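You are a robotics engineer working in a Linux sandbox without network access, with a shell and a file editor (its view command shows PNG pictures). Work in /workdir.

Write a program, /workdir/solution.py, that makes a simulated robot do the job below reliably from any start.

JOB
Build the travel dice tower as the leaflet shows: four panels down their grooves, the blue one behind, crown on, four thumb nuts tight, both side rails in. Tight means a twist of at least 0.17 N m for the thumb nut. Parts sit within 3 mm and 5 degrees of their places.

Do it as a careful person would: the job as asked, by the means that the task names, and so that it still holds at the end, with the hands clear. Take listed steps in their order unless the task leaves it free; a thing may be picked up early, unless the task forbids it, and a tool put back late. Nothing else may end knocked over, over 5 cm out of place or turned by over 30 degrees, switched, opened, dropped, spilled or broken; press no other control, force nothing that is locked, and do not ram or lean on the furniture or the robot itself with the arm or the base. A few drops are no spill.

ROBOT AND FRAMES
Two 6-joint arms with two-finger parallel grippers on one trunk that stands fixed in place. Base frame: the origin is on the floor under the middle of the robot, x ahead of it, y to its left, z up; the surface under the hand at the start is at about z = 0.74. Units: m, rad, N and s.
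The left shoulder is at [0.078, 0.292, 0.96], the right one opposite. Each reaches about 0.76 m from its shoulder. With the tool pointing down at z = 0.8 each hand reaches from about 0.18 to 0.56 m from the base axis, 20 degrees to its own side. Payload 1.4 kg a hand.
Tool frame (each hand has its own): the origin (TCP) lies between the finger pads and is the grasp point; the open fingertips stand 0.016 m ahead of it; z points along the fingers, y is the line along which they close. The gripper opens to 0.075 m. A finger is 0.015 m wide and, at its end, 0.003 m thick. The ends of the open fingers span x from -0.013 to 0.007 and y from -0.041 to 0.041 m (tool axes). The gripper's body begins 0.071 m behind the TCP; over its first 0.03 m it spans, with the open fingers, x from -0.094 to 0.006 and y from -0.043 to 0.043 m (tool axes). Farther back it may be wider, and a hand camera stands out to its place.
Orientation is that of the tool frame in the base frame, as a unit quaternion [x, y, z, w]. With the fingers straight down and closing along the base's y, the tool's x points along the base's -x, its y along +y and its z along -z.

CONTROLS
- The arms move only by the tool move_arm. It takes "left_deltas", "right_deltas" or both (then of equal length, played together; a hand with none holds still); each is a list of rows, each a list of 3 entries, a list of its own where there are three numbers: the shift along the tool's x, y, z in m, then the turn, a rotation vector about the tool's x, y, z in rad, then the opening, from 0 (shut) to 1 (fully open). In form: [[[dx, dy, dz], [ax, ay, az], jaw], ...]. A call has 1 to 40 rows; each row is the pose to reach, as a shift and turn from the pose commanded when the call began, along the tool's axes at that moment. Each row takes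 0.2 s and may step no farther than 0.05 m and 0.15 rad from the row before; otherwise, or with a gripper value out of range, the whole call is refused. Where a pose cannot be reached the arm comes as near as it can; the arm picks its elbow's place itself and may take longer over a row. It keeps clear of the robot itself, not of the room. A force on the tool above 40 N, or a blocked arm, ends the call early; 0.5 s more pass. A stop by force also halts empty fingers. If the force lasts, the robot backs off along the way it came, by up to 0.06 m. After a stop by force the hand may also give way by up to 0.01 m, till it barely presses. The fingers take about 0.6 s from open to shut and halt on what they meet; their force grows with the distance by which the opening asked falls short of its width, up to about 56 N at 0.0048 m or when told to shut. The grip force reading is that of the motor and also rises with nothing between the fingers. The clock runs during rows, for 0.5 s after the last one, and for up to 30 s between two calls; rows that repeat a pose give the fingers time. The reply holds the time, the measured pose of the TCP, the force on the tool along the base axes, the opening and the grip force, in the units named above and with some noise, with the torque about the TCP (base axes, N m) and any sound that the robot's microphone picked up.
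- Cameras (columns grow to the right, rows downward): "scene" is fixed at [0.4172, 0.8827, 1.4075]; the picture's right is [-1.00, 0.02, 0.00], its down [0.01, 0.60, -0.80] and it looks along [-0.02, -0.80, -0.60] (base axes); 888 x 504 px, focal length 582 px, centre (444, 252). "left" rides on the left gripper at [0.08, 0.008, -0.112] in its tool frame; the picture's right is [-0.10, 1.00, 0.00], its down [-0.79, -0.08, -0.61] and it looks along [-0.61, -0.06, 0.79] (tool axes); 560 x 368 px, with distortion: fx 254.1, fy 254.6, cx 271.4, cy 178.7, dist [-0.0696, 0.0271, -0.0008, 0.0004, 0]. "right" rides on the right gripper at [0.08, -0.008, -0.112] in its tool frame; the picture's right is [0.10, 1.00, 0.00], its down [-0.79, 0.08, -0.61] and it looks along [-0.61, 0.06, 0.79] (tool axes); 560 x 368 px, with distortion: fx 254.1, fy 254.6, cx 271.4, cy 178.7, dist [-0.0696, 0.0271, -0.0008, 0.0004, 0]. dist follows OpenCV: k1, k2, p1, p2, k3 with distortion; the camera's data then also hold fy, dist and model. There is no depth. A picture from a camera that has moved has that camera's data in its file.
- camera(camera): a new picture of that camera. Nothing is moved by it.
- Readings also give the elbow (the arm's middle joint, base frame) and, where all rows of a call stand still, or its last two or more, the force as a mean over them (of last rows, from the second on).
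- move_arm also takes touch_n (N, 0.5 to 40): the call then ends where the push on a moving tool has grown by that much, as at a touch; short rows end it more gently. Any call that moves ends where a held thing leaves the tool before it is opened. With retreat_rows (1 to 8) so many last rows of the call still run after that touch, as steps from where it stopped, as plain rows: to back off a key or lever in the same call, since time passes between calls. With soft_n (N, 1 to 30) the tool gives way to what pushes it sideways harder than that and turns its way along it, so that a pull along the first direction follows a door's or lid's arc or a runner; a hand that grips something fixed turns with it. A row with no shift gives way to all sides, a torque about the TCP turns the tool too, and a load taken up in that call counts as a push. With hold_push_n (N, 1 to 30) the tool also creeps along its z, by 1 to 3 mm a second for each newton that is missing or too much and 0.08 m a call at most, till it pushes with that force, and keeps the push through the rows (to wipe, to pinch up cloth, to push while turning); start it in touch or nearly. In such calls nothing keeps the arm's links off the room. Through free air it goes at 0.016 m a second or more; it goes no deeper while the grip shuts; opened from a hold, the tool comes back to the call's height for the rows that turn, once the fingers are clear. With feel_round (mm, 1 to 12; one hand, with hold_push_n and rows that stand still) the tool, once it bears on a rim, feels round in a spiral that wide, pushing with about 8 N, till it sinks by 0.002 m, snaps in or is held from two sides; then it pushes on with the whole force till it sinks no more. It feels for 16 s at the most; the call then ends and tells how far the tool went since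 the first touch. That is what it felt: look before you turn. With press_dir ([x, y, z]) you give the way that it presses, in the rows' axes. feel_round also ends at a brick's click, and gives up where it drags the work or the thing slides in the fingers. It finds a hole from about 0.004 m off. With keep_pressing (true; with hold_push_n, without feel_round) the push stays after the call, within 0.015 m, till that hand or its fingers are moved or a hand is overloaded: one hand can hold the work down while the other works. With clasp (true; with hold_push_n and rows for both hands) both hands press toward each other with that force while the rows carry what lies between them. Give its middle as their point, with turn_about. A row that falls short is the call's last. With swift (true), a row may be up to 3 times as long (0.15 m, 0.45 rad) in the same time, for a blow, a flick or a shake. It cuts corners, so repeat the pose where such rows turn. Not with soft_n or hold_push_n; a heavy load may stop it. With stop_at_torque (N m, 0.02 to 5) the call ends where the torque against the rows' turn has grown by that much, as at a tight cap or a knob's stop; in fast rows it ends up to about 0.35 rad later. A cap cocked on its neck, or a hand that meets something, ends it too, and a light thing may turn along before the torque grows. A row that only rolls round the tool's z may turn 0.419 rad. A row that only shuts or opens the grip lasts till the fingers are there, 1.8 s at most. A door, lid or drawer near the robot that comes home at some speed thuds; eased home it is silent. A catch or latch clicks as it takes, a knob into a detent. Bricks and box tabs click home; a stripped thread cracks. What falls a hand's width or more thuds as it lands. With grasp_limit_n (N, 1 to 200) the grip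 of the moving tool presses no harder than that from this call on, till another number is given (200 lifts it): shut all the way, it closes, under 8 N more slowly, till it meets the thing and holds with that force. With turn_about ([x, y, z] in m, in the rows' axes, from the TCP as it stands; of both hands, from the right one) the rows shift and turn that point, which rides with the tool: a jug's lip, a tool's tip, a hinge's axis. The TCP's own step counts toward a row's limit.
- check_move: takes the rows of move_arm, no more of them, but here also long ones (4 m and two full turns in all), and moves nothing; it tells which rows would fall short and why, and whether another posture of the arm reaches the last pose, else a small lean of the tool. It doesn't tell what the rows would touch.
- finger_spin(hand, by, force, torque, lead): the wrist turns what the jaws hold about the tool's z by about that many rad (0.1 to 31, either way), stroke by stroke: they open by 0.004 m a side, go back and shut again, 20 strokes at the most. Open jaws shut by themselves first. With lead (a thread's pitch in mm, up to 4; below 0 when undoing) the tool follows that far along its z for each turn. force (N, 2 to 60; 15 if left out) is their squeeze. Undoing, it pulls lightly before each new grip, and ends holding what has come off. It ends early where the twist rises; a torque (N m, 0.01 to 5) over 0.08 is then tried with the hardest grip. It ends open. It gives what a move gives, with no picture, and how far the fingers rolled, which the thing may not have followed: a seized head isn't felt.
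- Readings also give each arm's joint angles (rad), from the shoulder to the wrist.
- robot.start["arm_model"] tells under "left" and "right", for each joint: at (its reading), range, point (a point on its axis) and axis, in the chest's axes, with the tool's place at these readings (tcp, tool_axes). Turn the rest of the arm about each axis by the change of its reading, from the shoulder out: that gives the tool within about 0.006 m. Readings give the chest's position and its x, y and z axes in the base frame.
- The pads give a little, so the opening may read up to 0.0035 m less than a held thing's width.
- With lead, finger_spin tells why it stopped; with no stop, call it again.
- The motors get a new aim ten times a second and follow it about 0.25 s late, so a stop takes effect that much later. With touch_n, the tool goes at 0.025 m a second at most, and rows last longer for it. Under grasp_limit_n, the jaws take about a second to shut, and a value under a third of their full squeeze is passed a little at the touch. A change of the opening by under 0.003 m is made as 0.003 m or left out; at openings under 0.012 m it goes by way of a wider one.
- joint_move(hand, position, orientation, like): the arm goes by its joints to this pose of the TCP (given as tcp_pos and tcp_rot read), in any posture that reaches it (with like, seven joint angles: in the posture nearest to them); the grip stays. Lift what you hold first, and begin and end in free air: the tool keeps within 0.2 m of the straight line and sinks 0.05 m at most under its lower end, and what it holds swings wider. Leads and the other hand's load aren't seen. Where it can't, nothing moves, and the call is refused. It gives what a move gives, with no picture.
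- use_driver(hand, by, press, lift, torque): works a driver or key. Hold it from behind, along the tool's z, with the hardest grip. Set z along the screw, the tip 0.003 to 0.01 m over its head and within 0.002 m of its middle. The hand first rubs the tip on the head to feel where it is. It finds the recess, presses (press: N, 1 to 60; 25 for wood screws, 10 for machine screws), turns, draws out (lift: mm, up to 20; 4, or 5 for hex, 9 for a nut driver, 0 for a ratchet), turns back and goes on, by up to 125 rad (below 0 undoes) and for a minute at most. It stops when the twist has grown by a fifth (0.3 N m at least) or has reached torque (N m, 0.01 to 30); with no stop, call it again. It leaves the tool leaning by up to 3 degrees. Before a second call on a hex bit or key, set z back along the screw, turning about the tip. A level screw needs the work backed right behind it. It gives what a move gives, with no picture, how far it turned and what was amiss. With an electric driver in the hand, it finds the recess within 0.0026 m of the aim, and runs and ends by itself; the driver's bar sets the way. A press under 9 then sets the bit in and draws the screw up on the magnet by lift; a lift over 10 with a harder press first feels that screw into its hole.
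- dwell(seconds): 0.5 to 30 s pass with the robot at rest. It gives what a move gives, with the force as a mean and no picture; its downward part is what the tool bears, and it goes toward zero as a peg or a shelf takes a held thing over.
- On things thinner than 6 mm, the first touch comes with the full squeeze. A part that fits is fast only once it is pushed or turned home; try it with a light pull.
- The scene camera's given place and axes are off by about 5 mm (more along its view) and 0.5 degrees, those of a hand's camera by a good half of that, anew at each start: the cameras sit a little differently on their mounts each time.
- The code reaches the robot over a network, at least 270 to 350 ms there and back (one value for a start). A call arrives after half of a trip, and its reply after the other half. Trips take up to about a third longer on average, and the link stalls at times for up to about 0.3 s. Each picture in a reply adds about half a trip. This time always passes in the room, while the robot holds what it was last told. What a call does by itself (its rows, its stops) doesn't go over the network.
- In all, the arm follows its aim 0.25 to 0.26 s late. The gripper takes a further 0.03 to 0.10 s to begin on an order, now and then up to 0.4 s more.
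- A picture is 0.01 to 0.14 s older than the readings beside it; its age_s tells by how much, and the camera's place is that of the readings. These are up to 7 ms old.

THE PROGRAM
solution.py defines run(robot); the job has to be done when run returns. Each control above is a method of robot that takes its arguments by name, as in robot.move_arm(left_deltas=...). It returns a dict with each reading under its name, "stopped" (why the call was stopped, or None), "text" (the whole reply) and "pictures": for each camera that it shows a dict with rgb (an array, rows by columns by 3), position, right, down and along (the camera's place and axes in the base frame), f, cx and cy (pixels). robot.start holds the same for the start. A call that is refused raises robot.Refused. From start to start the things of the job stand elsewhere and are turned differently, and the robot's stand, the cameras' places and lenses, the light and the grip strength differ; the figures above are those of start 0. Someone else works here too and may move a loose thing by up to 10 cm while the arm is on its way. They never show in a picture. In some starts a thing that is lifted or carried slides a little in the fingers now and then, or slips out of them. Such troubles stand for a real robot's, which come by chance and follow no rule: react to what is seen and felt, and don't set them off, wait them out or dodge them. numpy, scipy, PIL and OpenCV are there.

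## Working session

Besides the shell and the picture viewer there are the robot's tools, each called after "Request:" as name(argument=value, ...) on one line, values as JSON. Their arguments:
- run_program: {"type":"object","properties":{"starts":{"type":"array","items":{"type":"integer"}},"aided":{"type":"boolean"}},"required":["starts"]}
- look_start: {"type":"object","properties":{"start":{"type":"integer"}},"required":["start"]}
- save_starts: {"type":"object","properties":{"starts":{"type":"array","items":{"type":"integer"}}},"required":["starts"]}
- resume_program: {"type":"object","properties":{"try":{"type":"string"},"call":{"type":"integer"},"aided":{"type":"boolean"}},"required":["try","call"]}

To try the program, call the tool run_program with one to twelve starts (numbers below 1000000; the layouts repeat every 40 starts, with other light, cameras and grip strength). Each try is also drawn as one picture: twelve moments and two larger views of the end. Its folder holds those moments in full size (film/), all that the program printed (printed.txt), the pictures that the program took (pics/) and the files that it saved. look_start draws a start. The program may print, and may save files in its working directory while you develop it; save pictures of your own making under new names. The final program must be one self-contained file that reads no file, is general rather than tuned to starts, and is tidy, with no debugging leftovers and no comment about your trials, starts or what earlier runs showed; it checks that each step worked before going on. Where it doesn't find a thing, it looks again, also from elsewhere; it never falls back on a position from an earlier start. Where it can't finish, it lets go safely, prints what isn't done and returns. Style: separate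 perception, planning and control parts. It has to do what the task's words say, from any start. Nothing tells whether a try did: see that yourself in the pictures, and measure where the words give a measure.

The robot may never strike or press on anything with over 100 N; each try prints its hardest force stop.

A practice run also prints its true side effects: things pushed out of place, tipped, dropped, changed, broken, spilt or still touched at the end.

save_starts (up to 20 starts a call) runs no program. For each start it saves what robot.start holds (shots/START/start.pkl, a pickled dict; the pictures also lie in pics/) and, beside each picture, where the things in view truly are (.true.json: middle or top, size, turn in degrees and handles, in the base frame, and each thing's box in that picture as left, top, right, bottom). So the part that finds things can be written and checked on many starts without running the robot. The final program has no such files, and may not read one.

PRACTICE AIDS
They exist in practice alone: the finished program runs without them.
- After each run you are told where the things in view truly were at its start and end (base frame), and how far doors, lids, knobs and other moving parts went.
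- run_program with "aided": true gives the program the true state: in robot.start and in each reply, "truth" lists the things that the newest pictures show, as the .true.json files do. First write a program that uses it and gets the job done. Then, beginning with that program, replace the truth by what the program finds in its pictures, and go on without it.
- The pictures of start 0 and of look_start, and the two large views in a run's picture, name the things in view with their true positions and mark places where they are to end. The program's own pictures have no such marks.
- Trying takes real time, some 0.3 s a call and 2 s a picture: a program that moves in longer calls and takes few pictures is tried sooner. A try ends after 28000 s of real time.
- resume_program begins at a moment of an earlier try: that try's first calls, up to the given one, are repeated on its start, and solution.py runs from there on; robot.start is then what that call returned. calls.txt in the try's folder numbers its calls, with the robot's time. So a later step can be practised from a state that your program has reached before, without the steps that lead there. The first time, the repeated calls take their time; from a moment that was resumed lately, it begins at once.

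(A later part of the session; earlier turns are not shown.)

```bash
cd /workdir && cat src/50_world.py
```

```text
def sd6(sideways, up, tilt, yaw):
    """Standard deviations of a pose: two in mm, two in degrees."""
    return np.array([sideways * MM, sideways * MM, up * MM] + [math.radians(a) for a in (tilt, tilt, yaw)])


def sd_in_pads(slide, pitch):
    """The same for a thing between the pads: it slides (mm) and turns (degrees) along them."""
    return np.r_[slide * MM, 0.4 * MM, slide * MM, np.radians([0.6, pitch, 0.6])]


class Thing:
    """A part of the scene. T is its pose in its parent: another thing, a hand or (None) the room."""

    def __init__(self, shape, block, period, opaque):
        self.shape, self.block, self.period, self.opaque = shape, block, period, opaque
        self.merit = 0.35 if not opaque else 0.5 if period else 0.4
        self.parent = self.T = self.last_seen = self.taken_from = None


class World:
    """A Kalman filter over the poses of all things and over what the arms' readings get wrong."""

    PLAY = np.array([2.5, 2.0, 2.0, 2.5, 3.0, 4.0]) * 1e-3
    ARM_DOUBT = {'base': sd6(5, 5, 0.8, 0.2), 'zero': np.full(6, 0.03), 'play': PLAY, 'sag': np.array([1e-3, 4e-3]),
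                 'tool': sd6(0.7, 0.7, 0.15, 0.15), 'mount': np.r_[2 * MM, 2 * MM, 4 * MM, np.full(3, 0.005)]}
    MODEL_DOUBT = np.diag(sd6(0.15, 0.15, 0.06, 0.06) ** 2)
    NUT_DEPTH_DOUBT = 0.025  # the share by which so small a thing's distance may be misjudged

    def __init__(self, start):
        self.rng = np.random.default_rng(0)
        self.x, self.P, self.blocks, self.things = np.zeros(0), np.zeros((0, 0)), {}, {}
        self.q, self.mount, self.opening, self.latest = {}, {}, {}, {}
        self.table_edge, self.charted, self.whim = None, False, 0.0
        for hand in SIDE:
            for name, sd in self.ARM_DOUBT.items():
                self.blocks[hand, name] = self._grow(sd)
            self.x[self.blocks[hand, 'sag']] = 0.5e-3, 10e-3
            self.q[hand] = np.delete(start['arm_model'][hand]['at'], 2)
            self.mount[hand] = inv(links(hand, self.q[hand])[6]) @ View(hand, start['pictures'][hand]).read_pose
            self.opening[hand] = start[hand + '_grip_width']
        self.fingers = finger_shape()
        kinds = [('frame', frame_shape(), 360), ('stand', stand_shape(), 360), ('tray', tray_shape(), 180),
                 ('crown', crown_shape(), 90)]
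        kinds += [(name, panel_shape(name), 360 if name in PANEL_RAMP else 180) for name in PANELS]
        kinds += [(name, nut_shape(), 0) for name in NUTS] + [(name, rail_shape(), 180) for name in RAILS]
        for name, shape, period in kinds:
            self.things[name] = Thing(shape, self._grow(np.ones(6)), math.radians(period), name != 'clear')
        for name in PANELS:
            self.put(name, 'stand', IN_STAND[name], sd6(0.5, 0.2, 0.5, 0.3))

    def _grow(self, sd):
        n = len(self.x)
        self.x = np.r_[self.x, np.zeros(len(sd))]
        self.P = np.pad(self.P, (0, len(sd)))
        self.P[n:, n:] = np.diag(sd ** 2)
        return slice(n, len(self.x))

    # -- the arms

    def _value(self, hand, name):
        return self.x[self.blocks[hand, name]]

    def _joint_errors(self, hand, q):
        return (self._value(hand, 'zero') + self._value(hand, 'play')
                + gravity_torques(hand, q) * np.repeat(self._value(hand, 'sag'), 3))

    def chain(self, hand, q):
        """The true poses of the links and the tool at these joint readings."""
        chain = links(hand, q + self._joint_errors(hand, q), shoulder(hand) @ twist(self._value(hand, 'base')))
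        return chain[:6] + [chain[6] @ twist(self._value(hand, 'tool'))]

    def joints_for(self, hand, T):
        """The joint readings at which the tool truly has these poses, and the reach left over."""
        base = shoulder(hand) @ twist(self._value(hand, 'base'))
        q, slack = solve_joints(hand, shoulder(hand) @ inv(base) @ T @ inv(twist(self._value(hand, 'tool'))))
        q = q - self._joint_errors(hand, q - self._value(hand, 'zero'))
        return q, np.minimum(slack, slack_of(q))

    def _arm(self, hand):
        """The true tool pose, and its derivative by the state."""
        chain, torque = self.chain(hand, self.q[hand]), gravity_torques(hand, self.q[hand])
        sag = np.column_stack([torque * (np.arange(6) < 3), torque * (np.arange(6) >= 3)])
        axes = np.array(joint_axes(hand, chain))
        screws = np.hstack([np.cross([T[:3, 3] for T in chain[:6]], axes), axes]).T
        J = np.zeros((6, len(self.x)))
        for name, block in [('base', adjoint(shoulder(hand))), ('zero', screws), ('play', screws),
                            ('sag', screws @ sag), ('tool', adjoint(chain[6]))]:
            J[:, self.blocks[hand, name]] = block
        return chain[6], J

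    def camera_in_tool(self, hand):
        return self.mount[hand] @ twist(self._value(hand, 'mount'))

    def note_joints(self, hand, q, detour=0.0):
        """New readings. The play in the joints is forgotten as the arm moves."""
        way = max(np.linalg.norm(q - self.q[hand]), detour)
        keep = math.exp(-way / 0.6 - 0.1 * min(way / 0.02, 1))
        block = self.blocks[hand, 'play']
        self.x[block] *= keep
        self.P[block] *= keep
        self.P[:, block] *= keep
        self.P[block, block] += np.diag(self.PLAY ** 2) * (1 - keep ** 2)
        self.q[hand] = q

    # -- the things

    def locate(self, name):
        """The pose of a thing or tool in the room, and its derivative (a twist of the room) by the state."""
        if name is None:
            return np.eye(4), np.zeros((6, len(self.x)))
        if name in SIDE:
            return self._arm(name)
        thing = self.things[name]
        T, J = self.locate(thing.parent)
        T = T @ thing.T
        J[:, thing.block] = adjoint(T)
        return T, J

    def pose(self, name):
        return self.locate(name)[0]

    def relative(self, name, to):
        return inv(self.pose(to)) @ self.pose(name)

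    def known(self):
        return [name for name in self.things if self.root(name) not in self.things]

    def root(self, name):
        """What a thing's pose hangs on: a hand, None (the room), or a thing whose place is not known."""
        while name in self.things and self.things[name].T is not None:
            name = self.things[name].parent
        return name

    def base(self, name):
        """The thing that another stands on or in and moves with; else that one itself."""
        while self.things[name].parent in self.things:
            name = self.things[name].parent
        return name

    def put(self, name, parent, T, sd):
        """Starts a thing anew at a pose in its parent."""
        thing = self.things[name]
        thing.parent, thing.T = parent, T
        self.P[thing.block], self.P[:, thing.block] = 0, 0
        self.loosen(name, sd)

    def spread(self, name, sd):
        """The covariance for deviations about a thing's middle; for a held thing, about the tool."""
        thing = self.things[name]
        about = adjoint(inv(thing.T) if thing.parent in SIDE else pose(None, thing.shape.middle))
        return about @ np.diag(sd ** 2) @ about.T

    def loosen(self, name, sd):
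        block = self.things[name].block
        self.P[block, block] += self.spread(name, sd)

    def forget(self, name, remember=True):
        thing = self.things[name]
        if remember and name in self.known():
            thing.last_seen = self.pose(name)
        thing.parent = thing.T = None

    def on(self, holder):
        return [name for name, thing in self.things.items() if thing.parent == holder]

    def doubt(self, name, to, point):
        """The standard deviation (m) of where a point of one thing lies in another."""
        (T, J), (_, J_to) = self.locate(name), self.locate(to)
        J = (adjoint(inv(T @ pose(None, point))) @ (J - J_to))[:3]
        return math.sqrt(np.linalg.eigvalsh(J @ self.P @ J.T)[-1])

    # -- pictures

    def view(self, hand, picture):
        view = View(hand, picture)
        self.note_joints(hand, solve_joints(hand, view.read_pose @ inv(self.mount[hand]))[0])
        view.mask_gripper(inv(self.camera_in_tool(hand)), self.opening[hand])
        self.latest[hand] = view
        return view

    def camera(self, hand):
        T, J = self.locate(hand)
        T = T @ self.camera_in_tool(hand)
        J[:, self.blocks[hand, 'mount']] = adjoint(T)
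        return T, J

    def expect(self, hand, name):
        """A thing's pose in a hand's camera, its derivative by the state and its covariance."""
        (camera, J_camera), (T, J) = self.camera(hand), self.locate(name)
        J = adjoint(inv(T)) @ (J - J_camera)
        return inv(camera) @ T, J, J @ self.P @ J.T + self.MODEL_DOUBT

    def screens(self, hand, but=(), frame=None):
        """All that can hide things from a hand's camera, as one solid."""
        other, into = OTHER[hand], np.eye(4) if frame is None else inv(frame)
        boxes = gripper_boxes(self.opening[other], into @ self.pose(other))
        for name in self.known():
            if name not in but and self.things[name].opaque:
                boxes += self.things[name].shape.placed(into @ self.pose(name))
        return Solid(boxes)

    def in_sight(self, hand, P):
        """Whether these points show in a hand's latest picture."""
        camera = self.camera(hand)[0]
        return self.latest[hand].shows(apply(inv(camera), P)) & ~self.screens(hand).hides(camera[:3, 3], P)

    def fitter(self, view, name, shape=None):
        others = self.screens(view.hand, [name], self.camera(view.hand)[0])
        return Fit(view, shape or self.things[name].shape, others, self.rng)

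    def sight(self, view, name, extra=None, tries=2):
        """Looks for a thing near where it is expected; `extra` is how far its base may have moved."""
        C, _, cov = self.expect(view.hand, name)
        if extra is not None:
            into = adjoint(self.relative(self.base(name), name))
            cov = cov + into @ self.spread(self.base(name), extra) @ into.T
        return self.fitter(view, name).best(C, cov, tries)

    def _innovation(self, hand, name, sighting):
        C, J, _ = self.expect(hand, name)
        H, ray = sighting.information, np.r_[inv(C)[:3, 3], 0, 0, 0]
        depth_doubt = np.outer(ray, ray) * (self.NUT_DEPTH_DOUBT * (name in NUTS)) ** 2
        scale = np.linalg.inv(np.eye(6) + H @ (self.MODEL_DOUBT + depth_doubt))
        pull = scale @ (H @ untwist(inv(C) @ sighting.C) + sighting.gradient)
        return J, scale @ H, pull

    def surprise(self, hand, name, sighting):
        """How far a sighting lies from what was expected (chi square)."""
        J, H, pull = self._innovation(hand, name, sighting)
        gain = np.linalg.solve(np.eye(6) + H @ J @ self.P @ J.T, pull)
        return float(gain @ np.linalg.lstsq(H, pull, rcond=1e-9)[0])

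    def accept(self, hand, name, sighting):
        J, H, pull = self._innovation(hand, name, sighting)
        PJ = self.P @ J.T
        K = PJ @ np.linalg.inv(np.eye(6) + H @ J @ PJ)
        self.x += K @ pull
        self.P -= K @ H @ PJ.T
        self.P = (self.P + self.P.T) / 2
        for name in self.known():
            thing = self.things[name]
            thing.T = thing.T @ twist(self.x[thing.block])
            self.x[thing.block] = 0

    def learn_mount(self, hand, picture):
        """Finds the camera's true place on the hand from the open fingers in its picture."""
        view = View(hand, picture)
        C, block = inv(self.camera_in_tool(hand)), self.blocks[hand, 'mount']
        J = np.zeros((6, len(self.x)))
        J[:, block] = -adjoint(inv(C))
        seen = Fit(view, self.fingers, Solid([]), self.rng).best(C, J @ self.P @ J.T + 4 * self.MODEL_DOUBT, tries=3)
        if seen is None or seen.matched < 0.7:
            return False
        H = 0.5 * seen.information
        PJ = self.P @ J.T
        K = PJ @ np.linalg.inv(np.eye(6) + H @ J @ PJ)
        self.x += K @ (H @ untwist(inv(C) @ seen.C) + 0.5 * seen.gradient)
        self.P -= K @ H @ PJ.T
        return True

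    def recognise(self, view, name, wider=()):
        """Corrects a thing's pose from a view. True: seen. False: missing. None: it can't show."""
        thing = self.things[name]
        if self.fitter(view, name).outline(self.expect(view.hand, name)[0])[4].sum() < (18 if name in NUTS else 25):
            return None
        for extra in (None, *wider):
            seen = self.sight(view, name, extra)
            if seen is None or seen.merit() < thing.merit + 0.08 * (extra is not None):
                continue
            if self.surprise(view.hand, name, seen) > 40:
                if not wider:
                    continue
                self.loosen(self.base(name), wider[0] if extra is None else extra)
            if self.surprise(view.hand, name, seen) < 60:
                self.accept(view.hand, name, seen)
                return True
        return False

    def solid(self, names):
        return Solid(b for name in self.known() if name in names for b in self.things[name].shape.placed(self.pose(name)))

    def ground(self, name, spots):
        """The height of what a thing would stand on at these spots."""
        levels = TABLE + np.array([0, TRAY_FLOOR, BASE_TOP, STAND_TOP]) * MM
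        under = spots[:, None] * (1, 1, 0) + np.outer(levels - MM, (0, 0, 1))
        return np.where(self.solid(() if name in BASES else BASES).distance(under) < 0, levels, TABLE).max(1)

    def scan(self, view, name, centre, reach, shape=None, keep=4, near_yaw=None):
        """Sightings of a thing that stands upright, anywhere within reach of a point."""
        fit = self.fitter(view, name, shape)
        shape, period = fit.shape, self.things[name].period
        camera, J_camera = self.camera(view.hand)
        step = np.clip(shape.radius / 8, 5 * MM, 14 * MM)
        offsets = np.arange(-reach, reach + 1e-9, step)
        spots = lattice(centre[0] + offsets, centre[1] + offsets, [TABLE])
        spots[:, 2] = self.ground(name, spots)
        body = np.vstack([shape.middle, (shape.corners + shape.middle) / 2])
        spots = spots[view.shows(apply(inv(camera), spots[:, None] + body)).mean(1) > 0.3]
        spots = spots[self.screens(view.hand, [name]).distance(spots + shape.middle) > 0.5 * shape.extent.min()]
        if not len(spots):
            return []
        places, scores = [], []
        for yaw in np.linspace(0, period, max(1, int(period * shape.radius / step / 1.3)), endpoint=False):
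            if near_yaw is not None and abs(wrap(yaw - near_yaw, period)) > 1.2:
                continue
            typical = inv(camera) @ flat(*spots.mean(0), yaw)
            scores.append(Fit(view, shape, Solid([]), self.rng).scores(
                typical, inv(camera) @ flat(*spots.T, yaw), 2.5 if step < 9 * MM else 4, 70))
            places.append(np.column_stack([spots, np.full(len(spots), yaw)]))
        places, scores, found = np.vstack(places), np.concatenate(scores), []
        for _ in range(keep):
            place = places[scores.argmax()]
            scores[(np.linalg.norm(places[:, :2] - place[:2], axis=1) < max(3 * step, 0.025))
                   & (np.abs(wrap(places[:, 3] - place[3], period or 1)) < 0.35)] = -1
            T = flat(*place)
            J = (adjoint(inv(T)) @ J_camera) * np.array([0, 0, 1, 1, 1, 0])[:, None]
            cov = J @ self.P @ J.T + np.diag(sd6(0.7 * step / MM, 0.5, 0.2, math.degrees(0.7 * step / shape.radius)) ** 2)
            seen = fit.best(inv(camera) @ T, cov)
            if seen and seen.merit() > 0.3:
                found.append(max(seen, fit.best(seen.C, 0.2 * cov) or seen, key=Sighting.merit))
        return sorted(found, key=Sighting.merit, reverse=True)

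    def standing(self, hand, name, sighting):
        """The upright pose in the room that a sighting tells."""
        T = self.camera(hand)[0] @ sighting.C
        return flat(T[0, 3], T[1, 3], self.ground(name, T[None, :3, 3])[0], yaw_of(T))

    def adopt(self, hand, name, sighting):
        """Takes a sighting of a thing that stands upright as its first."""
        self.put(name, None, self.standing(hand, name, sighting), sd6(30, 0.3, 0.1, 10))
        self.accept(hand, name, sighting)

    def spot_fittings(self, view, names, centre, reach, leads):
        """Searches a view for the missing ones of these like parts.

        Two views have to agree on each; `leads` holds the poses that only one has shown so far.
        """
        missing, thing, fresh = [name for name in names if name not in self.known()], self.things[names[0]], []
        for seen in self.scan(view, missing[0], centre, reach, keep=4 + 2 * len(names)) if missing else []:
            T = self.standing(view.hand, names[0], seen)
            foot = apply(T, thing.shape.points * (0.8, 0.8, 0) + (0, 0, 4 * MM))
            if (not missing or seen.merit() < (0.42 if names == NUTS else 0.56) or seen.colour < 0.6
                    or (self.solid(self.things).distance(foot) < 0.5 * MM).mean() > 0.05):
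                continue
            if any(apart(T, L)[0] < 6 * MM and abs(wrap(yaw_of(T) - yaw_of(L), thing.period or 0.1)) < 0.1 for L in leads):
                self.adopt(view.hand, missing.pop(0), seen)
            else:
                fresh.append(T)
        taken = self.solid(self.things)
        leads[:] = [L for L in fresh + leads if taken.distance(apply(L, thing.shape.middle)) > 3 * MM]

    def find_table_edge(self, view, front, y):
        """Follows the wood from the things' front toward the robot, as far as it shows."""
        into, edge = inv(self.camera(view.hand)[0]), front
        for x in np.arange(front, 0.15, -3 * MM):
            P = lattice([x], y + np.linspace(-0.15, 0.15, 30), [TABLE + MM])
            P = apply(into, P[self.in_sight(view.hand, P)])
            if len(P) >= 6 and view.sample(view.colour('wood'), view.project(P)).mean() > 0.5:
                edge = x
            elif edge - x > 0.015:
                break
        self.table_edge = min(edge, self.table_edge or edge)
```

```bash
cd /workdir && cat src/60_planning.py
```

```text
# ======================================================================
# Planning
# ======================================================================

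ROBOT_BODY = [box((-300, 175), (-420, 420), (815, 872)), box((-300, 80), (-130, 130), (0, 1700)),
              box((0, 120), (240, 360), (870, 1010)), box((0, 120), (-240, -360), (870, 1010))]
SPARE_REACH, ARM_TO_ARM = 10 * MM, 35 * MM


def surroundings(world):
    """The table, the robot's body, and the room behind and beside the kit that the hands stay out of."""
    boxes = ROBOT_BODY + [box((-1000, 2000), (-2000, 2000), (0, TABLE / MM)), box((-1000, 2000), (-650, -2000), (0, 2000))]
    if 'tray' in world.known():
        tray = pose(None, world.pose('tray')[:3, 3])
        boxes += [box((0, 300), (-250, 300), (0, 330), tray @ shift(0.15) @ turn('y', 0.35)),
                  box((-1000, 1000), (-380, -2000), (0, 1000), tray)]
    if 'stand' in world.known():
        boxes.append(box((110, 400), (130, 450), (0, 150), pose(None, world.pose('stand')[:3, 3])))
    if not world.charted:
        boxes.append(box((200, 700), (-600, 600), (0, 925)))
    return Solid(boxes)


def load_balls(shape, T, spacing=9 * MM):
    """Small balls along the edges of a shape that has the pose T."""
    _, keep = np.unique(np.rint(shape.points / spacing), axis=0, return_index=True)
    return np.column_stack([apply(T, shape.points[keep]), np.full(len(keep), 1 * MM)])


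class Room:
    """What one hand and its load have to keep clear of.

    `partner` holds joint readings that the other arm will pass; False leaves that arm out.
    """

    FAR = 0.06

    def __init__(self, world, hand, but=(), opening=None, partner=()):
        self.world, self.hand, self.fixed = world, hand, surroundings(world)
        self.things = [(inv(world.pose(name)), world.things[name].shape) for name in world.known()
                       if world.root(name) != hand and name not in but]
        self.balls = hand_balls(world.opening[hand] if opening is None else opening)
        for name in world.known():
            if world.root(name) == hand and name not in but:
                self.balls = np.vstack([self.balls, load_balls(world.things[name].shape, world.relative(name, hand))])
        self.partner, other = None, OTHER[hand]
        if partner is not False:
            P, radii = arm_balls(world.chain(other, np.array([world.q[other], *partner])), hand_balls(world.opening[other]))
            self.partner = P.reshape(-1, 3), np.tile(radii, len(P))

    def ball_gaps(self, P, radii):
        gap = np.minimum(self.fixed.distance(P) - radii, self.FAR)
        radii = np.broadcast_to(radii, gap.shape)
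        for into, shape in self.things:
            local = apply(into, P)
            near = np.linalg.norm(np.maximum(np.abs(local - shape.middle) - shape.extent, 0), axis=-1) - radii < gap
            if near.any():
                gap[near] = np.minimum(gap[near], shape.distance(local[near]) - radii[near])
        return gap

    def gaps(self, q):
        """The least free space round the arm, for a stack of joint readings."""
        P, radii = arm_balls(self.world.chain(self.hand, q), self.balls)
        gap = self.ball_gaps(P, radii).min(1)
        if self.partner is not None:
            Q, others = self.partner
            square = (P * P).sum(2)[..., None] + (Q * Q).sum(1) - 2 * P @ Q.T
            gap = np.minimum(gap, (np.sqrt(np.maximum(square, 0)) - radii[:, None] - others).min((1, 2)) - ARM_TO_ARM)
        return gap


def joint_line(a, b, step=0.04):
    return np.linspace(a, b, int(np.abs((b - a) * [1.3, 1.3, 1, 0.8, 0.8, 0.5]).max() / step) + 2)


def find_path(room, start, goal, rng, margin=20 * MM):
    """Joint readings along a free way from start to goal, or None. It may be tight only near its ends."""
    ends = np.array([start, goal])
    end_gaps, end_slack = room.gaps(ends), min(slack_of(ends).min(), SPARE_REACH / 2)

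    def free(q):
        away = np.linalg.norm(q[:, None] - ends, axis=2)
        need = np.minimum(margin, (np.minimum(end_gaps, margin) - 1.5 * MM + 0.04 * away).min(1))
        return (room.gaps(q) >= need) & (slack_of(q) >= end_slack - 1e-4)

    raised = solve_joints(room.hand, shift(0, 0, span(0.03, 0.15, 5))[:, None] @ links(room.hand, ends)[6])[0].reshape(-1, 6)
    nodes, checked = np.vstack([ends, raised[free(raised)]]), {}
    for count in (0, 30, 100, 300, 600):
        if count:
            along = rng.choice([0, 1, 0.5], count) * 0.8 + 0.2 * rng.random(count)
            q = start + along[:, None] * (goal - start)
            q += rng.standard_normal((count, 6)) * rng.choice([0.12, 0.3, 0.6], (count, 1))
            q[:, 1] -= 0.3 * rng.random(count)
            nodes = np.vstack([nodes, q[free(q)]])
        cost = np.linalg.norm(nodes[:, None] - nodes, axis=2)
        cost = cost + 0.15 * cost ** 2 + 0.1
        for _ in range(40 + count // 2):
            way = shortest_way(cost, [edge for edge, ok in checked.items() if not ok])
            if way is None:
                break
            for edge in zip(way, way[1:]):
                if edge not in checked:
                    checked[edge] = checked[edge[::-1]] = free(joint_line(*nodes[list(edge)])).all()
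                if not checked[edge]:
                    break
            else:
                return nodes[way]
    return None


def shortest_way(cost, blocked):
    """The cheapest way from node 0 to node 1."""
    cost = cost.copy()
    for edge in blocked:
        cost[edge] = 0
    before = dijkstra(cost, indices=0, return_predecessors=True)[1]
    way = [1]
    while way[-1] > 0:
        way.append(int(before[way[-1]]))
    return way[::-1] if way[-1] == 0 else None


def view_candidates(world, hand, room, middle, distances, count=1500):
    """Free joint readings at which a hand's camera faces a point; the present ones among them."""
    rng, found = world.rng, [world.q[hand][None]]
    toward = middle - shoulder(hand)[:3, 3]
    for attempt in range(10):
        yaw = math.atan2(toward[1], toward[0]) + rng.uniform(-1.7, 1.7, count)
        T = hand_down(yaw, rng.uniform(-0.6, 1.3, count)) @ turn('x', rng.uniform(-0.7, 0.7, count))
        ray = np.column_stack([rng.uniform(-0.35, 0.35, count), rng.uniform(-0.45, -0.2, count), np.ones(count)])
        aimed = apply(world.camera_in_tool(hand), ray * rng.uniform(*distances, (count, 1)) * (1 + 0.012 * attempt ** 2))
        T[:, :3, 3] = middle - (T[:, :3, :3] @ aimed[..., None])[..., 0]
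        q, slack = world.joints_for(hand, T)
        q = np.vstack([found.pop(), q[slack > SPARE_REACH][:250]])
        found.append(q[room.gaps(q) > 22 * MM] if len(q) else q)
        if len(found[0]) >= 70:
            break
    return found[0][:110]


def choose_view(world, hand, groups, distances, unlike=(), partner=(), steep=1.0):
    """Joint readings from which a hand's camera sees each group of points well, the best first.

    `unlike` holds earlier places of a camera, which the new one should differ from.
    """
    view, middle = world.latest[hand], np.mean([P.mean(0) for P in groups], 0)
    q = view_candidates(world, hand, Room(world, hand, opening=OPENING, partner=partner), middle, distances)
    q, screens, scores = q[(q != world.q[hand]).any(1) | (not unlike)], world.screens(hand), []
    for camera, joints in zip(world.chain(hand, q)[6] @ world.camera_in_tool(hand), q):
        eye, motion = camera[:3, 3], np.linalg.norm(joints - world.q[hand])
        score = -0.08 * motion - 0.15 * (motion > 0)
        for P in groups:
            seen = view.shows(apply(inv(camera), P))
            seen[seen] = ~screens.hides(eye, P[seen])
            score += 1.5 * math.log(seen.mean() + 0.01) / len(groups)
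        distance = np.linalg.norm(eye - middle)
        way = (eye - middle) / distance
        score += steep * math.log(max(way[2], 0.05)) - 0.8 * math.log(max(distance, distances[0]))
        for earlier in unlike:
            score -= ramp(way @ (earlier - middle) / np.linalg.norm(earlier - middle), 0.75, 1.0)
        scores.append(score)
    return q[np.argsort(scores)[::-1][:4]]


def marks_of(world, name, near=None, reach=0.07, count=50):
    """Some points on a thing's edges, in the room; with `near`, those round that point."""
    P = apply(world.pose(name), world.things[name].shape.points)
    if near is not None:
        away = np.linalg.norm(P - near, axis=1)
        P = P[away <= max(reach, np.sort(away)[min(count, len(P) - 1)])]
    return P[world.rng.permutation(len(P))[:count]]


def disc(centre, radius, height):
    P = lattice(span(-1, 1, 7), span(-1, 1, 7), [0])
    return P[np.linalg.norm(P, axis=1) < 1.1] * radius + (centre[0], centre[1], height)


def places_to_search(world):
    """Points where the missing fittings may lie, and how likely each is."""
    spots = [apply(world.pose('tray'), lattice(span(-120, 120, 7), span(-88, 88, 6), [20]) * MM)]
    likely = [np.ones(len(spots[0]))]
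    for name in FITTINGS:
        last = world.things[name].last_seen
        if name not in world.known() and last is not None:
            spots.append(disc(last[:2, 3], 0.12, TABLE + 0.025))
            likely.append(1.5 - 8 * np.linalg.norm(spots[-1][:, :2] - last[:2, 3], axis=1))
    spots, likely = np.vstack(spots), np.concatenate(likely)
    return spots, likely * (spots[:, 0] > (world.table_edge or 0) - 0.03)


# ---------------------------------------------------------------------- grips

def kind_of(name):
    return 'panel' if name in PANELS else name.split()[0]


WIDTH = {'panel': 5 * MM, 'crown': 28 * MM, 'nut': 23 * MM, 'rail': 10 * MM, 'frame': 20 * MM}
RELEASE = 9 * MM
MARGIN = {'panel': 22 * MM, 'crown': 20 * MM, 'nut': 18 * MM, 'rail': 20 * MM, 'frame': 22 * MM}


def over_tips(pitch):
    """How far the TCP lies above the fingertips' lowest corner."""
    return (16 * np.cos(pitch) + np.maximum(10 * np.sin(pitch), -5 * np.sin(pitch))) * MM


def grips_for(name):
    """Tool poses in a part's own axes, and what each costs against the plainest one."""
    kind, halves, quarters = kind_of(name), [0, math.pi], np.arange(4) * math.pi / 2
    if kind == 'panel':
        x, deeper, yaw, pitch = lattice(span(-28, 28, 9) * MM, [0] + [12 * MM, 24 * MM] * (name != 'red'), halves, np.arange(-0.9, 1.25, 0.1)).T
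        G = shift(x, 0, PANEL_HEIGHT[name] * MM - 21 * MM - deeper + over_tips(pitch)) @ hand_down(yaw, pitch)
        x = np.abs(x) + 4 * deeper
    elif kind == 'crown':
        bar, x, yaw, pitch = lattice(quarters, [0.0], halves, np.arange(-0.3, 0.65, 0.1)).T
        G = turn('z', bar) @ shift(x, POST * MM, 2 * MM + over_tips(pitch)) @ hand_down(yaw, pitch)
    elif kind == 'rail':
        x, yaw, pitch = lattice(span(-30, 30, 7) * MM, halves, np.arange(-0.7, 0.85, 0.1)).T
        G = shift(x, 0, 11 * MM + over_tips(pitch)) @ hand_down(yaw, pitch)
    elif kind == 'nut':
        yaw, pitch = lattice(np.arange(12) * math.pi / 6, np.arange(-0.6, 0.9, 0.1)).T
        G, x = nut_grip(yaw, pitch), 0.1 * (pitch - 0.2)
    else:
        stud, yaw, pitch = lattice(range(4), quarters, np.arange(-0.75, 1.25, 0.15)).T
        u, v = np.array(STUDS)[stud.astype(int)].T * MM
        G = shift(u, v, (POST_TOP - 22) * MM) @ hand_down(yaw, pitch)
        x = 4 * np.abs(u + 0.0095) + 0.02 * (np.abs(np.cos(yaw)) < 0.5)
    return G, 0.008 * np.abs(pitch) + 0.15 * np.abs(x)


class Entry:
    """A way for a part into its seat. Its poses are told by the corner of its foot that leads.

    That corner lies `reach` mm from the middle toward `side`, `across` mm toward `out` and `height` mm
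    over the mouth. The other corner is raised by `tilt` and swung toward `out` by `yaw`.
    """

    def __init__(self, name, seat, side=1, out=1):
        self.name, self.seat, self.side, self.out = name, seat, side, out
        self.half, mouth = {'panel': (PANEL_HALF, POST_TOP), 'rail': (RAIL_HALF, BASE_TOP)}.get(kind_of(name), (0, STUD_TOP))
        self.depth = mouth - seat[2, 3] / MM

    def pose(self, reach, across, height, tilt=0.0, yaw=0.0, roll=0.0):
        """The part's pose in the frame."""
        return (self.seat @ shift(self.side * reach * MM, self.out * across * MM, (self.depth + height) * MM)
                @ turn('z', -self.side * self.out * yaw) @ turn('y', self.side * tilt) @ turn('x', -self.out * roll)
                @ shift(-self.side * self.half * MM))

    def values(self, T):
        """What `pose` takes to give this pose."""
        T = inv(self.seat) @ T
        x, y, z = apply(T, (self.side * self.half * MM, 0, 0)) / MM
        return np.array([self.side * x, self.out * y, z - self.depth, -self.side * math.asin(T[2, 0]),
                         -self.side * self.out * yaw_of(T), -self.out * math.atan2(T[2, 1], T[2, 2])])

    def hover(self):
        """Where the part is measured before it goes in."""
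        return self.pose(*{'panel': BESIDE_GROOVE, 'rail': OVER_SLOT}.get(kind_of(self.name), OVER_STUD))

    def passes(self):
        """The poses that take most reach and room."""
        more = {'panel': [OVER_GROOVE, (44, 0, 0, 0.1)], 'rail': [(50, 0, -4, 0.06)],
                'nut': [(0, 0, 0, 0, FIRST_TURN / 2), (0, 0, 0, 0, FIRST_TURN)]}.get(kind_of(self.name), [])
        return [self.seat, self.hover()] + [self.pose(*values) for values in more]


BESIDE_GROOVE, OVER_GROOVE = (30, 22, 9, 0.1, 0.16), (31, -2, 9, 0.1, 0.16)
OVER_SLOT, OVER_STUD, FIRST_TURN, STROKE_STEP = (46, 0, 32, 0.06), (0, 0, 12), 1.2, 0.14


def ways_in(name, seat):
    if name == 'crown' or name in NUTS:
        count = 4 if name == 'crown' else 12
        return [Entry(name, seat @ turn('z', 2 * math.pi * k / count)) for k in range(count)]
    return [Entry(name, seat @ turn('z', (out < 0) * math.pi), side, out)
            for side in (-1, 1) for out in ((1,) if name in PANEL_RAMP else (1, -1))]


def built_before(world, name):
    """The tower, in the frame's axes, as it stands when a part's turn comes."""
    boxes = list(world.things['frame'].shape.boxes)
    for earlier in itertools.takewhile(lambda n: n != name, SEAT):
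        boxes += world.things[earlier].shape.placed(SEAT[earlier])
    return Solid(boxes)


def finger_room(world, name, tools):
    """The free space round the fingers as they let go of a part, for tool poses in the frame."""
    balls = hand_balls(WIDTH[kind_of(name)] + RELEASE)
    balls = balls[balls[:, 2] < 0] if name == 'crown' else balls
    return (built_before(world, name).distance(apply(tools, balls[:, :3])) - balls[:, 3]).min(1)


def rate_pickups(world, hand, name, G):
    """For each grip, how well a part can be taken where it lies (m of reach and room to spare)."""
    T = world.pose(name) @ G
    q, slack = world.joints_for(hand, T)
    slack = np.minimum(slack, world.joints_for(hand, shift(0, 0, 0.045) @ T)[1])
    kind, near = kind_of(name), slack > 0
    if near.any():
        room = Room(world, hand, [name], WIDTH[kind] + MARGIN[kind], partner=False)
        P, radii = arm_balls(world.chain(hand, q[near]), room.balls)
        gaps = room.ball_gaps(P, radii)
        tips = np.r_[np.zeros(9, bool), room.balls[:, 2] > -0.02]
        slack[near] = np.minimum(slack[near], np.minimum(8 * gaps[:, tips].min(1) + 0.03, 3 * gaps[:, ~tips].min(1) - 0.01))
    return slack


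def rate_plans(world, hand, name, seat, frames, held=None):
    """For each pose of the frame: the best rating of a part's move, and its grip and way in."""
    G, cost = grips_for(name) if held is None else (held[None], np.zeros(1))
    cost = cost + world.whim * world.rng.random(len(cost))
    rating = np.minimum(rate_pickups(world, hand, name, G) if held is None else np.ones(1), 0.04)
    best, plans = np.full(len(frames), -1.0), [None] * len(frames)
    for way in ways_in(name, seat):
        room = np.min([finger_room(world, name, T @ G) for T in way.passes()], 0) - MM
        usable = np.flatnonzero((rating > 0) & (room > 0) | (held is not None))
        if len(usable):
            slack = world.joints_for(hand, frames[:, None, None] @ np.array(way.passes())[:, None] @ G[usable])[1].min(1)
            total = np.minimum(slack, np.minimum(rating, 8 * room)[usable])
            pick = (total - 0.5 * cost[usable]).argmax(1)
            for k, g in enumerate(pick):
                if total[k, g] - 0.5 * cost[usable[g]] > best[k]:
                    best[k], plans[k] = total[k, g] - 0.5 * cost[usable[g]], (G[usable[g]], way)
    return best, plans


def choose_hand(world, name, seat):
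    """The hand that best takes a part to its seat, and its rating."""
    ratings = {hand: rate_plans(world, hand, name, seat, world.pose('frame')[None])[0][0] for hand in SIDE}
    return max(ratings.items(), key=lambda entry: entry[1])


def nut_grip(yaw, pitch):
    return shift(0, 0, 3.5 * MM + over_tips(pitch)) @ hand_down(yaw, pitch)


def rate_turning(world, hand, nuts, pitches=(0.0, 0.2, 0.4, 0.6)):
    """For poses of a nut: the reach left over in a quarter turn, for each pitch and each middle yaw."""
    yaws = np.arange(24) * math.pi / 12
    pitch, yaw = lattice(pitches, yaws).T
    slack = world.joints_for(hand, shift(*(nuts[:, :3, 3] + (0, 0, 0.008)).T)[:, None] @ nut_grip(yaw, pitch))[1]
    slack = slack.reshape(len(nuts), len(pitches), len(yaws))
    return np.min([np.roll(slack, k, 2) for k in range(-3, 4)], 0)


def choose_stroke(world, name):
    """The hand, and its tool poses in a nut's axes, for the longest and most upright clockwise stroke."""
    options = []
    for hand, pitch in itertools.product(SIDE, (0.2, 0.35, 0.5, 0.65)):
        room = Room(world, hand, [name], WIDTH['nut'] + MARGIN['nut'], partner=False)
        G = nut_grip(-np.arange(0, 4 * math.pi, STROKE_STEP), pitch)
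        q, slack = world.joints_for(hand, world.pose(name) @ G)
        fine = slack > 1.5 * SPARE_REACH
        fine[fine] = room.gaps(q[fine]) > 5 * MM if fine.any() else False
        for first, last in np.flatnonzero(np.diff(np.r_[0, fine, 0])).reshape(-1, 2):
            if last - first > 7:
                options.append(((last - first - 7) / (0.2 + 2 * pitch) * (1 + 0.08 * SIDE[hand]), hand, G[first:last]))
    return max(options, key=lambda option: option[0], default=(0, None, None))[1:]


# ---------------------------------------------------------------------- the frame's place

FRAME_RIM = np.vstack([lattice(span(-120, 120, 13), [-68, 68], [8]), lattice([-120, 120], span(-68, 68, 8), [8])]) * MM


def frame_room(world, frames):
    """The free space round the frame's base at these poses."""
    return world.solid(('stand', 'tray') + FITTINGS).distance(apply(frames, FRAME_RIM)).min(-1)


def rate_frames(world, frames):
    """The reach left over in the hardest step of the job, for these poses of the frame."""
    ratings = [rate_plans(world, 'left', name, SEAT[name], frames)[0] for name in PANELS]
    ratings += [rate_plans(world, 'right', name, SEAT[name], frames)[0] for name in ('crown',) + RAILS]
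    for name in NUTS:
        left, right = (rate_turning(world, hand, frames @ SEAT[name]).max((1, 2)) for hand in SIDE)
        ratings.append(np.minimum(np.maximum(left - 0.005, right), 0.025 + 0.1 * np.clip(right, 0, 0.03)))
    return np.min(ratings, 0) + 0.1 * np.mean(ratings, 0)


def choose_frame_place(world):
    """A place between stand and tray, near the table's edge, from which all steps are in reach."""
    middle = (world.pose('stand')[1, 3] + world.pose('tray')[1, 3]) / 2
    back, y, yaw = lattice([0, 0.03], middle + np.arange(-0.04, 0.07, 0.012), np.radians(np.arange(-120, -59, 10))).T
    frames = flat(0 * y, y, TABLE, yaw)
    frames[:, 0, 3] = max(world.table_edge + 4 * MM, 0.225) + back - apply(frames, FRAME_RIM)[..., 0].min(1)
    room = frame_room(world, frames)
    frames = frames[room >= min(15 * MM, np.sort(room)[-5])]
    return frames[rate_frames(world, frames).argmax()]


def frame_way(world, goal):
    """Poses that take the frame to the goal: to a spot with room, round, and on."""
    start = world.pose('frame')
    a, b = (np.array([T[0, 3], T[1, 3], yaw_of(T)]) for T in (start, goal))
    b[2] = a[2] + wrap(b[2] - a[2])
    middle = (world.pose('stand')[1, 3] + world.pose('tray')[1, 3]) / 2
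    spots = lattice(world.table_edge + np.arange(0.11, 0.3, 0.02), middle + np.arange(-0.03, 0.05, 0.006))
    spots = spots[spots[:, 0] > 0.3]
    best = -np.inf, None
    for stations in [[a, b]] + [[a, (*spot, a[2] + lead * (b[2] - a[2])), (*spot, b[2] - 0.15 * (b[2] - a[2])), b]
                                for spot in spots for lead in (0, 0.3)]:
        legs = [np.linspace(p, r, int(np.linalg.norm((r - p) * (1, 1, 0.12)) / 0.01) + 2)[1:]
                for p, r in zip(np.array(stations), np.array(stations)[1:])]
        x, y, yaw = np.vstack(legs).T
        frames = flat(x, y, TABLE, yaw)
        room = np.minimum(frame_room(world, frames), apply(frames, FRAME_RIM)[..., 0].min(1) - max(world.table_edge - 0.02, 0.2))
        score = -np.sum(ramp(-room, -0.025, 0.01) ** 3) - 0.02 * len(frames) - 1.0 * x.max()
        best = max(best, (score, frames), key=lambda entry: entry[0])
    return best[1]


def choose_frame_grip(world, way):
    """The hand and the grip on a post that take the frame farthest along its way, and how far."""
    G, cost = grips_for('frame')
    balls = hand_balls(WIDTH['frame'] + MARGIN['frame'])
    clear = (world.things['frame'].shape.distance(apply(G, balls[:, :3])) - balls[:, 3]).min(1) > 4 * MM
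    G, cost, options = G[clear], cost[clear] + world.whim * world.rng.random(clear.sum()), []
    poses = np.concatenate([world.pose('frame')[None], way])
    for hand in SIDE:
        room = Room(world, hand, ['frame'], WIDTH['frame'], partner=False)
        q, slack = world.joints_for(hand, shift(0, 0, 0.02) @ poses[:, None] @ G)
        for g in np.flatnonzero((slack[0] > SPARE_REACH) & (rate_pickups(world, hand, 'frame', G) > 5 * MM)):
            fine = (slack[:, g] > SPARE_REACH) & (room.gaps(q[:, g]) > 0.015)
            count = int(np.argmin(np.r_[fine, False])) - 1
            options += [(count / (1 + 30 * cost[g]), hand, G[g], count)] * (count > 0)
    return max(options, key=lambda option: option[0], default=(0, None, None, 0))[1:]
```

```bash
cd /workdir && cat src/70_control.py; cat dev/harness.py; cat build.py
```

```text
# ======================================================================
# Control
# ======================================================================

class Trouble(Exception):
    """A step went wrong in a way that another try may mend."""


HARDEST_GRIP = 200
HOME = {hand: shift(0.28, 0.4 * SIDE[hand], 1.0) @ hand_down(0, 0.1) for hand in SIDE}


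class Arms:
    """Moves the arms to true poses. The joints are soft, so each aim is set off by what the arm lagged before."""

    def __init__(self, robot, world):
        self.robot, self.world, self.read = robot, world, {}
        self._note(robot.start)
        self.aim = dict(self.read)
        self.lag = {hand: np.eye(4) for hand in SIDE}
        self.jaw = {hand: OPENING for hand in SIDE}

    def _note(self, reply, moved=None, detour=0.0):
        self.reply = reply
        for hand in SIDE:
            self.read[hand] = pose(Rotation.from_quat(reply[hand + '_tcp_rot']).as_matrix(), reply[hand + '_tcp_pos'])
            self.world.note_joints(hand, solve_joints(hand, self.read[hand])[0], detour * (hand == moved))
            self.world.opening[hand] = reply[hand + '_grip_width']

    def picture(self, hand):
        return self.robot.camera(camera=hand)['pictures'][hand]

    def target(self, hand):
        """The true pose that the tool was last sent to."""
        return self.world.chain(hand, solve_joints(hand, self.aim[hand] @ inv(self.lag[hand]))[0])[6]

    def sync(self, hand):
        """Takes the place where the tool has come to rest as the one that it was sent to."""
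        self.lag[hand] = inv(self.read[hand]) @ self.aim[hand]

    def _send(self, hand, aims, jaws, detour=0.0, **options):
        for first in range(0, len(aims), 40):
            part = list(zip(aims, jaws))[first:first + 40]
            steps = [untwist(inv(self.aim[hand]) @ aim) for aim, _ in part]
            rows = [[d[:3].tolist(), d[3:].tolist(), float(np.clip(jaw / OPENING, 0, 1))] for d, (_, jaw) in zip(steps, part)]
            try:
                reply = self.robot.move_arm(**{hand + '_deltas': rows}, **options)
            except self.robot.Refused as refusal:
                raise Trouble(f'the {hand} arm refused a move: {refusal}')
            self._note(reply, hand, detour)
            self.aim[hand], self.jaw[hand] = part[-1]
            if reply['stopped'] or 'out of reach' in reply['text']:
                self.aim[hand], self.lag[hand] = self.read[hand], np.eye(4)
                if 'torque' in (reply['stopped'] or '') and 'stop_at_torque' in options:
                    self.jaw[hand] = part[0][1]
                    return
                raise Trouble(f'the {hand} arm stopped: {reply["stopped"] or "out of reach"}')

    def _play(self, hand, q, jaws=None, **options):
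        jaws = np.broadcast_to(self.jaw[hand] if jaws is None else jaws, len(q))
        aims, widths, stride = [self.aim[hand]], [], 3 if options.get('swift') else 1
        for aim, jaw in zip(within_reach(hand, links(hand, q)[6] @ self.lag[hand]), jaws):
            rows = through([aims[-1], aim], 0.048 * stride, 0.145 * stride)
            aims, widths = aims + rows, widths + [jaw] * len(rows)
        self._send(hand, aims[1:], widths, np.linalg.norm(q - self.world.q[hand], axis=1).max(), **options)

    def follow(self, hand, poses, jaws=None, **options):
        """Takes the tool through true poses, one in each fifth of a second."""
        q, slack = self.world.joints_for(hand, within_reach(hand, np.array(poses), self.world.joints_for))
        if slack.min() < -3 * MM:
            raise Trouble(f'the {hand} arm does not reach that far')
        self._play(hand, q, jaws, **options)

    def slide(self, hand, *poses, step=12 * MM, jaw=None):
        """Takes the tool along straight ways."""
        self.follow(hand, through([self.target(hand), *poses], step, min(0.12, 10 * step)), jaw)

    def settle(self, hand, T, lever=0.0, within=0.8 * MM, rise=7 * MM):
        """Comes down on a pose, again and again until the readings agree with it."""
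        for attempt in range(4):
            self.sync(hand)
            self.follow(hand, through([self.target(hand), shift(0, 0, rise) @ T], 10 * MM, 0.1)
                        + [shift(0, 0, rise * k) @ T for k in (1, 0.7, 0.4, 0.15, 0, 0)])
            distance, angle = apart(self.world.pose(hand), T)
            if distance + 0.5 * lever * angle < within * (1 + 0.3 * attempt):
                break
        if distance > 6 * MM:
            raise Trouble(f'the {hand} hand does not get to its place')
        self.sync(hand)

    def travel(self, hand, q, but=(), jaw=None):
        """Goes to these joint readings by a free way; False if there is none."""
        room = Room(self.world, hand, but, max(self.world.opening[hand], jaw or 0))
        nodes = None if room.gaps(q[None])[0] < 0 else find_path(room, self.world.q[hand], q, self.world.rng)
        if nodes is None:
            return False
        rows = []
        for a, b in zip(nodes, nodes[1:]):
            line = joint_line(a, b, 0.02)
            tools = links(hand, line)[6]
            pace = np.clip(room.gaps(line)[1:] / 0.04, 0.3, 1)[:, None] * (0.036, 0.13)
            time = np.r_[0, np.cumsum((np.array([apart(A, B) for A, B in zip(tools, tools[1:])]) / pace).max(1))]
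            ticks = np.linspace(0, time[-1], math.ceil(time[-1]) + 1)[1:]
            rows += list(np.column_stack([np.interp(ticks, time, joint) for joint in line.T])) + [b]
        self.lag[hand] = np.eye(4)
        self._play(hand, np.array(rows + [q]), jaw)
        distance, angle = apart(self.aim[hand], self.read[hand])
        if distance > 0.02 or angle > 0.1:
            self.aim[hand] = self.read[hand]
            raise Trouble(f'the {hand} arm fell short')
        self.aim[hand] = between(self.aim[hand], self.read[hand], 3)[0]
        self.sync(hand)
        return True

    def go(self, hand, q, but=(), jaw=None):
        """As travel; the other hand makes way if it must."""
        if not self.travel(hand, q, but, jaw):
            self.park(OTHER[hand])
            if not self.travel(hand, q, but, jaw):
                raise Trouble(f'the {hand} arm has no free way')

    def rise(self, hand):
        """Lifts a hand straight up toward the height of the kit's top, as far as it has reach and room."""
        T = self.target(hand)
        poses = shift(0, 0, np.arange(0, max(0.97 - T[2, 3], 0.005), 0.012)) @ T
        q, slack = self.world.joints_for(hand, poses)
        gaps = Room(self.world, hand).gaps(q)
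        count = np.argmin(np.r_[(slack > 0) & (gaps > min(gaps[0], 8 * MM) - 2 * MM), False])
        if count > 1:
            self.follow(hand, poses[1:count])

    def park(self, hand):
        q = solve_joints(hand, HOME[hand])[0]
        if np.abs(q - self.world.q[hand]).max() > 0.1 and not self.travel(hand, q):
            raise Trouble(f'the {hand} arm has no free way home')

    def grip(self, hand, width):
        self._send(hand, [self.aim[hand]] * 2, [width] * 2, grasp_limit_n=HARDEST_GRIP)
        return self.world.opening[hand]


# ---- dev harness
import pickle as _pk, time as _tm, os as _os, traceback as _tb, copy as _cp
np.set_printoptions(precision=4, suppress=True, linewidth=170)
class _Spy:
    def __init__(s, robot, n=0):
        s.seen = {}
        s._r, s.n, s.start, s.Refused, s.clock, s.log, s.b, s.truth = robot, n, robot.start, robot.Refused, 0, [], None, robot.start.get('truth')
    def __getattr__(s, k):
        f = getattr(s._r, k)
        def g(**kw):
            r = f(**kw); s.n += 1; s.clock = r.get('clock', s.clock); s.truth = r.get('truth') or s.truth
            e = dict(n=s.n, f=k, kw=kw, r={a: b for a, b in r.items() if a not in ('pictures', 'text')}, aim=dict(s.b.arms.aim) if s.b else None)
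            if k not in ('camera','move_arm') or r.get('stopped') or set(r) - _KEYS: print('#', s.n, k, [l for l in r.get('text','').split('\n') if not l.startswith(('left_','right_','chest','head','clock','left joints','right joints'))])
            if k == 'camera' and s.b:
                w = s.b.world
                e['pic'] = {a: b for a, b in r['pictures'][kw['camera']].items() if a != 'rgb'}
                cv2.imwrite('p%04d.png' % s.n, np.ascontiguousarray(r['pictures'][kw['camera']]['rgb'][:, :, ::-1]))
                _pk.dump(dict(e=e, x=w.x, P=w.P, q=w.q, opening=w.opening, mount=w.mount, edge=w.table_edge, things={n: (t.parent, t.T) for n, t in w.things.items()}), open('p%04d.pkl' % s.n, 'wb'))
            s.log.append(e)
            if r.get('truth'):
                for x in r['truth']:
                    if x['name'] in ('tower frame', 'panel stand', 'fittings tray', 'square crown') or x['name'].endswith('panel'):
                        o = s.seen.get(x['name']); c = np.r_[x['centre'], x['yaw'] / 1000, x['tilt'] / 1000]
                        if o is not None and abs(c - o).max() > 0.0025 and (x['name'] in ('tower frame', 'panel stand', 'fittings tray')): print('  TRUE MOVE', x['name'], o, '->', c)
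                        if o is None or abs(c - o).max() > 0.0025: s.seen[x['name']] = c
            return r
        return g
_SPY = None
_KEYS = {'stopped', 'clock', 'text', 'pictures', 'truth', 'taken', 'head pan, tilt', 'chest position', 'chest axes'} | {h + k for h in SIDE for k in ('_tcp_pos', '_tcp_rot', '_force', '_mean force', '_ft_torque', '_grip_width', '_grip_force', '_joint angles', '_elbow', " joints allow a turn about the tool's z of")}
_print = print
_LOG = open('log.txt', 'w')
def print(*a, loud=False):
    _print('[%d %.0fs]' % (_SPY.n, _SPY.clock), *a, flush=True, file=_LOG)
    if loud: _print(*a)
_rec = World.recognise
def _rec2(w, view, name, wider=()):
    T0 = w.pose(name); w._seen = []; t = _tm.process_time()
    r = _rec(w, view, name, wider)
    d = apart(T0, w.pose(name))
    if r is not None: print('  see', view.hand[0], name, r, ' '.join(w._seen), 'moved %.1f %.1f' % (d[0] * 1e3, math.degrees(d[1])), '%.1fs' % (_tm.process_time() - t))
    return r
World.recognise = _rec2
_sig = World.sight
def _sig2(w, view, name, *a, **k):
    s = _sig(w, view, name, *a, **k)
    if hasattr(w, '_seen'): w._seen.append('-' if s is None else '(%.2f n%d c%.1f s%.0f)' % (s.merit(), s.size, s.colour, w.surprise(view.hand, name, s)))
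    return s
World.sight = _sig2
_scan = World.scan
def _scan2(w, view, name, *a, **k):
    F = _scan(w, view, name, *a, **k); print('  scan', name, ' '.join('%.2f' % f.merit() for f in F)); return F
World.scan = _scan2
def _save(b, label):
    r, b.arms.robot = b.arms.robot, None; lt = b.world.latest
    b.world.latest = {h: _cp.copy(v) for h, v in lt.items()}
    for v in b.world.latest.values(): v.cache = {}
    _pk.dump((_SPY.n, {k: v for k, v in vars(b).items() if k not in ('world', 'arms')}, {k: v for k, v in vars(b.arms).items() if k != 'world'},
              {k: v for k, v in vars(b.world).items() if k not in ('things', 'fingers', 'latest')}, {h: vars(v) for h, v in b.world.latest.items()},
              {n: (t.parent, t.T, t.last_seen, t.taken_from) for n, t in b.world.things.items()}), open('ck_%s.pkl' % label.replace(' ', '_'), 'wb'))
    b.arms.robot, b.world.latest = r, lt
def _load(path):
    n, vb, va, vw, lt, th = _pk.load(open(path, 'rb'))
    b = Builder.__new__(Builder); vars(b).update(vb)
    w = b.world = World(_pk.load(open('/workdir/shots/0/start.pkl', 'rb'))); vars(w).update(vw)
    for h, v in lt.items(): w.latest[h] = View.__new__(View); vars(w.latest[h]).update(v); vars(w.latest[h]).setdefault('glare', np.zeros((368, 560), np.float32))
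    for k, v in th.items(): t = w.things[k]; t.parent, t.T, t.last_seen, t.taken_from = (v + (None, None))[:4]
    w.charted = vw.get('charted', True)
    b.arms = Arms.__new__(Arms); vars(b.arms).update(va); b.arms.world = w
    return n, b
def run(robot):
    global _SPY
    _SPY = _Spy(robot)
    if RESUME:
        _SPY.n, b = _load(RESUME[0]); b.arms.robot = _SPY
    else: b = Builder(_SPY)
    _SPY.b = b
    steps = b.steps() + [('clear the hands', None, b.clear_hands)]; names = [t[0] for t in steps]
    try:
        for title, subject, step in steps[names.index(RESUME[1]) if RESUME else 0:]:
            print('=====', title); _save(b, title)
            if title == STOP_AT: break
            if hasattr(b, 'insist'):
                if not b.insist(title, subject, step): print('NOT DONE', title, loud=True); b.insist(*steps[-1]); break
            else: step()
        else: print('ALL DONE', loud=True); _save(b, 'end')
    except Exception as e: print(_tb.format_exc()); _print(title, repr(e))
    finally: _pk.dump(_SPY.log, open('calls.pkl', 'wb'))
#!/usr/bin/env python
# build.py final | build.py [stop=TITLE] [resume=RUNDIR:TITLE] [extra=file]
import sys,glob,pickle
a=dict(x.split('=',1) for x in sys.argv[1:] if '=' in x)
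src=''.join(open(f).read() for f in sorted(glob.glob('/workdir/src/*.py')))
if 'final' not in sys.argv:
    res=None
    if 'resume' in a:
        d,t=a['resume'].split(':'); d=glob.glob('/workdir/runs/'+d)[0]; p=d+'/ck_%s.pkl'%t.replace(' ','_'); res=(p,t); print('resume',d,'call',pickle.load(open(p,'rb'))[0])
    src+='\nRESUME=%r\nSTOP_AT=%r\n'%(res,a.get('stop'))+open('/workdir/dev/harness.py').read()
    if 'extra' in a: src+=open(a['extra']).read()
compile(src,'solution.py','exec'); open('/workdir/solution.py','w').write(src)
```

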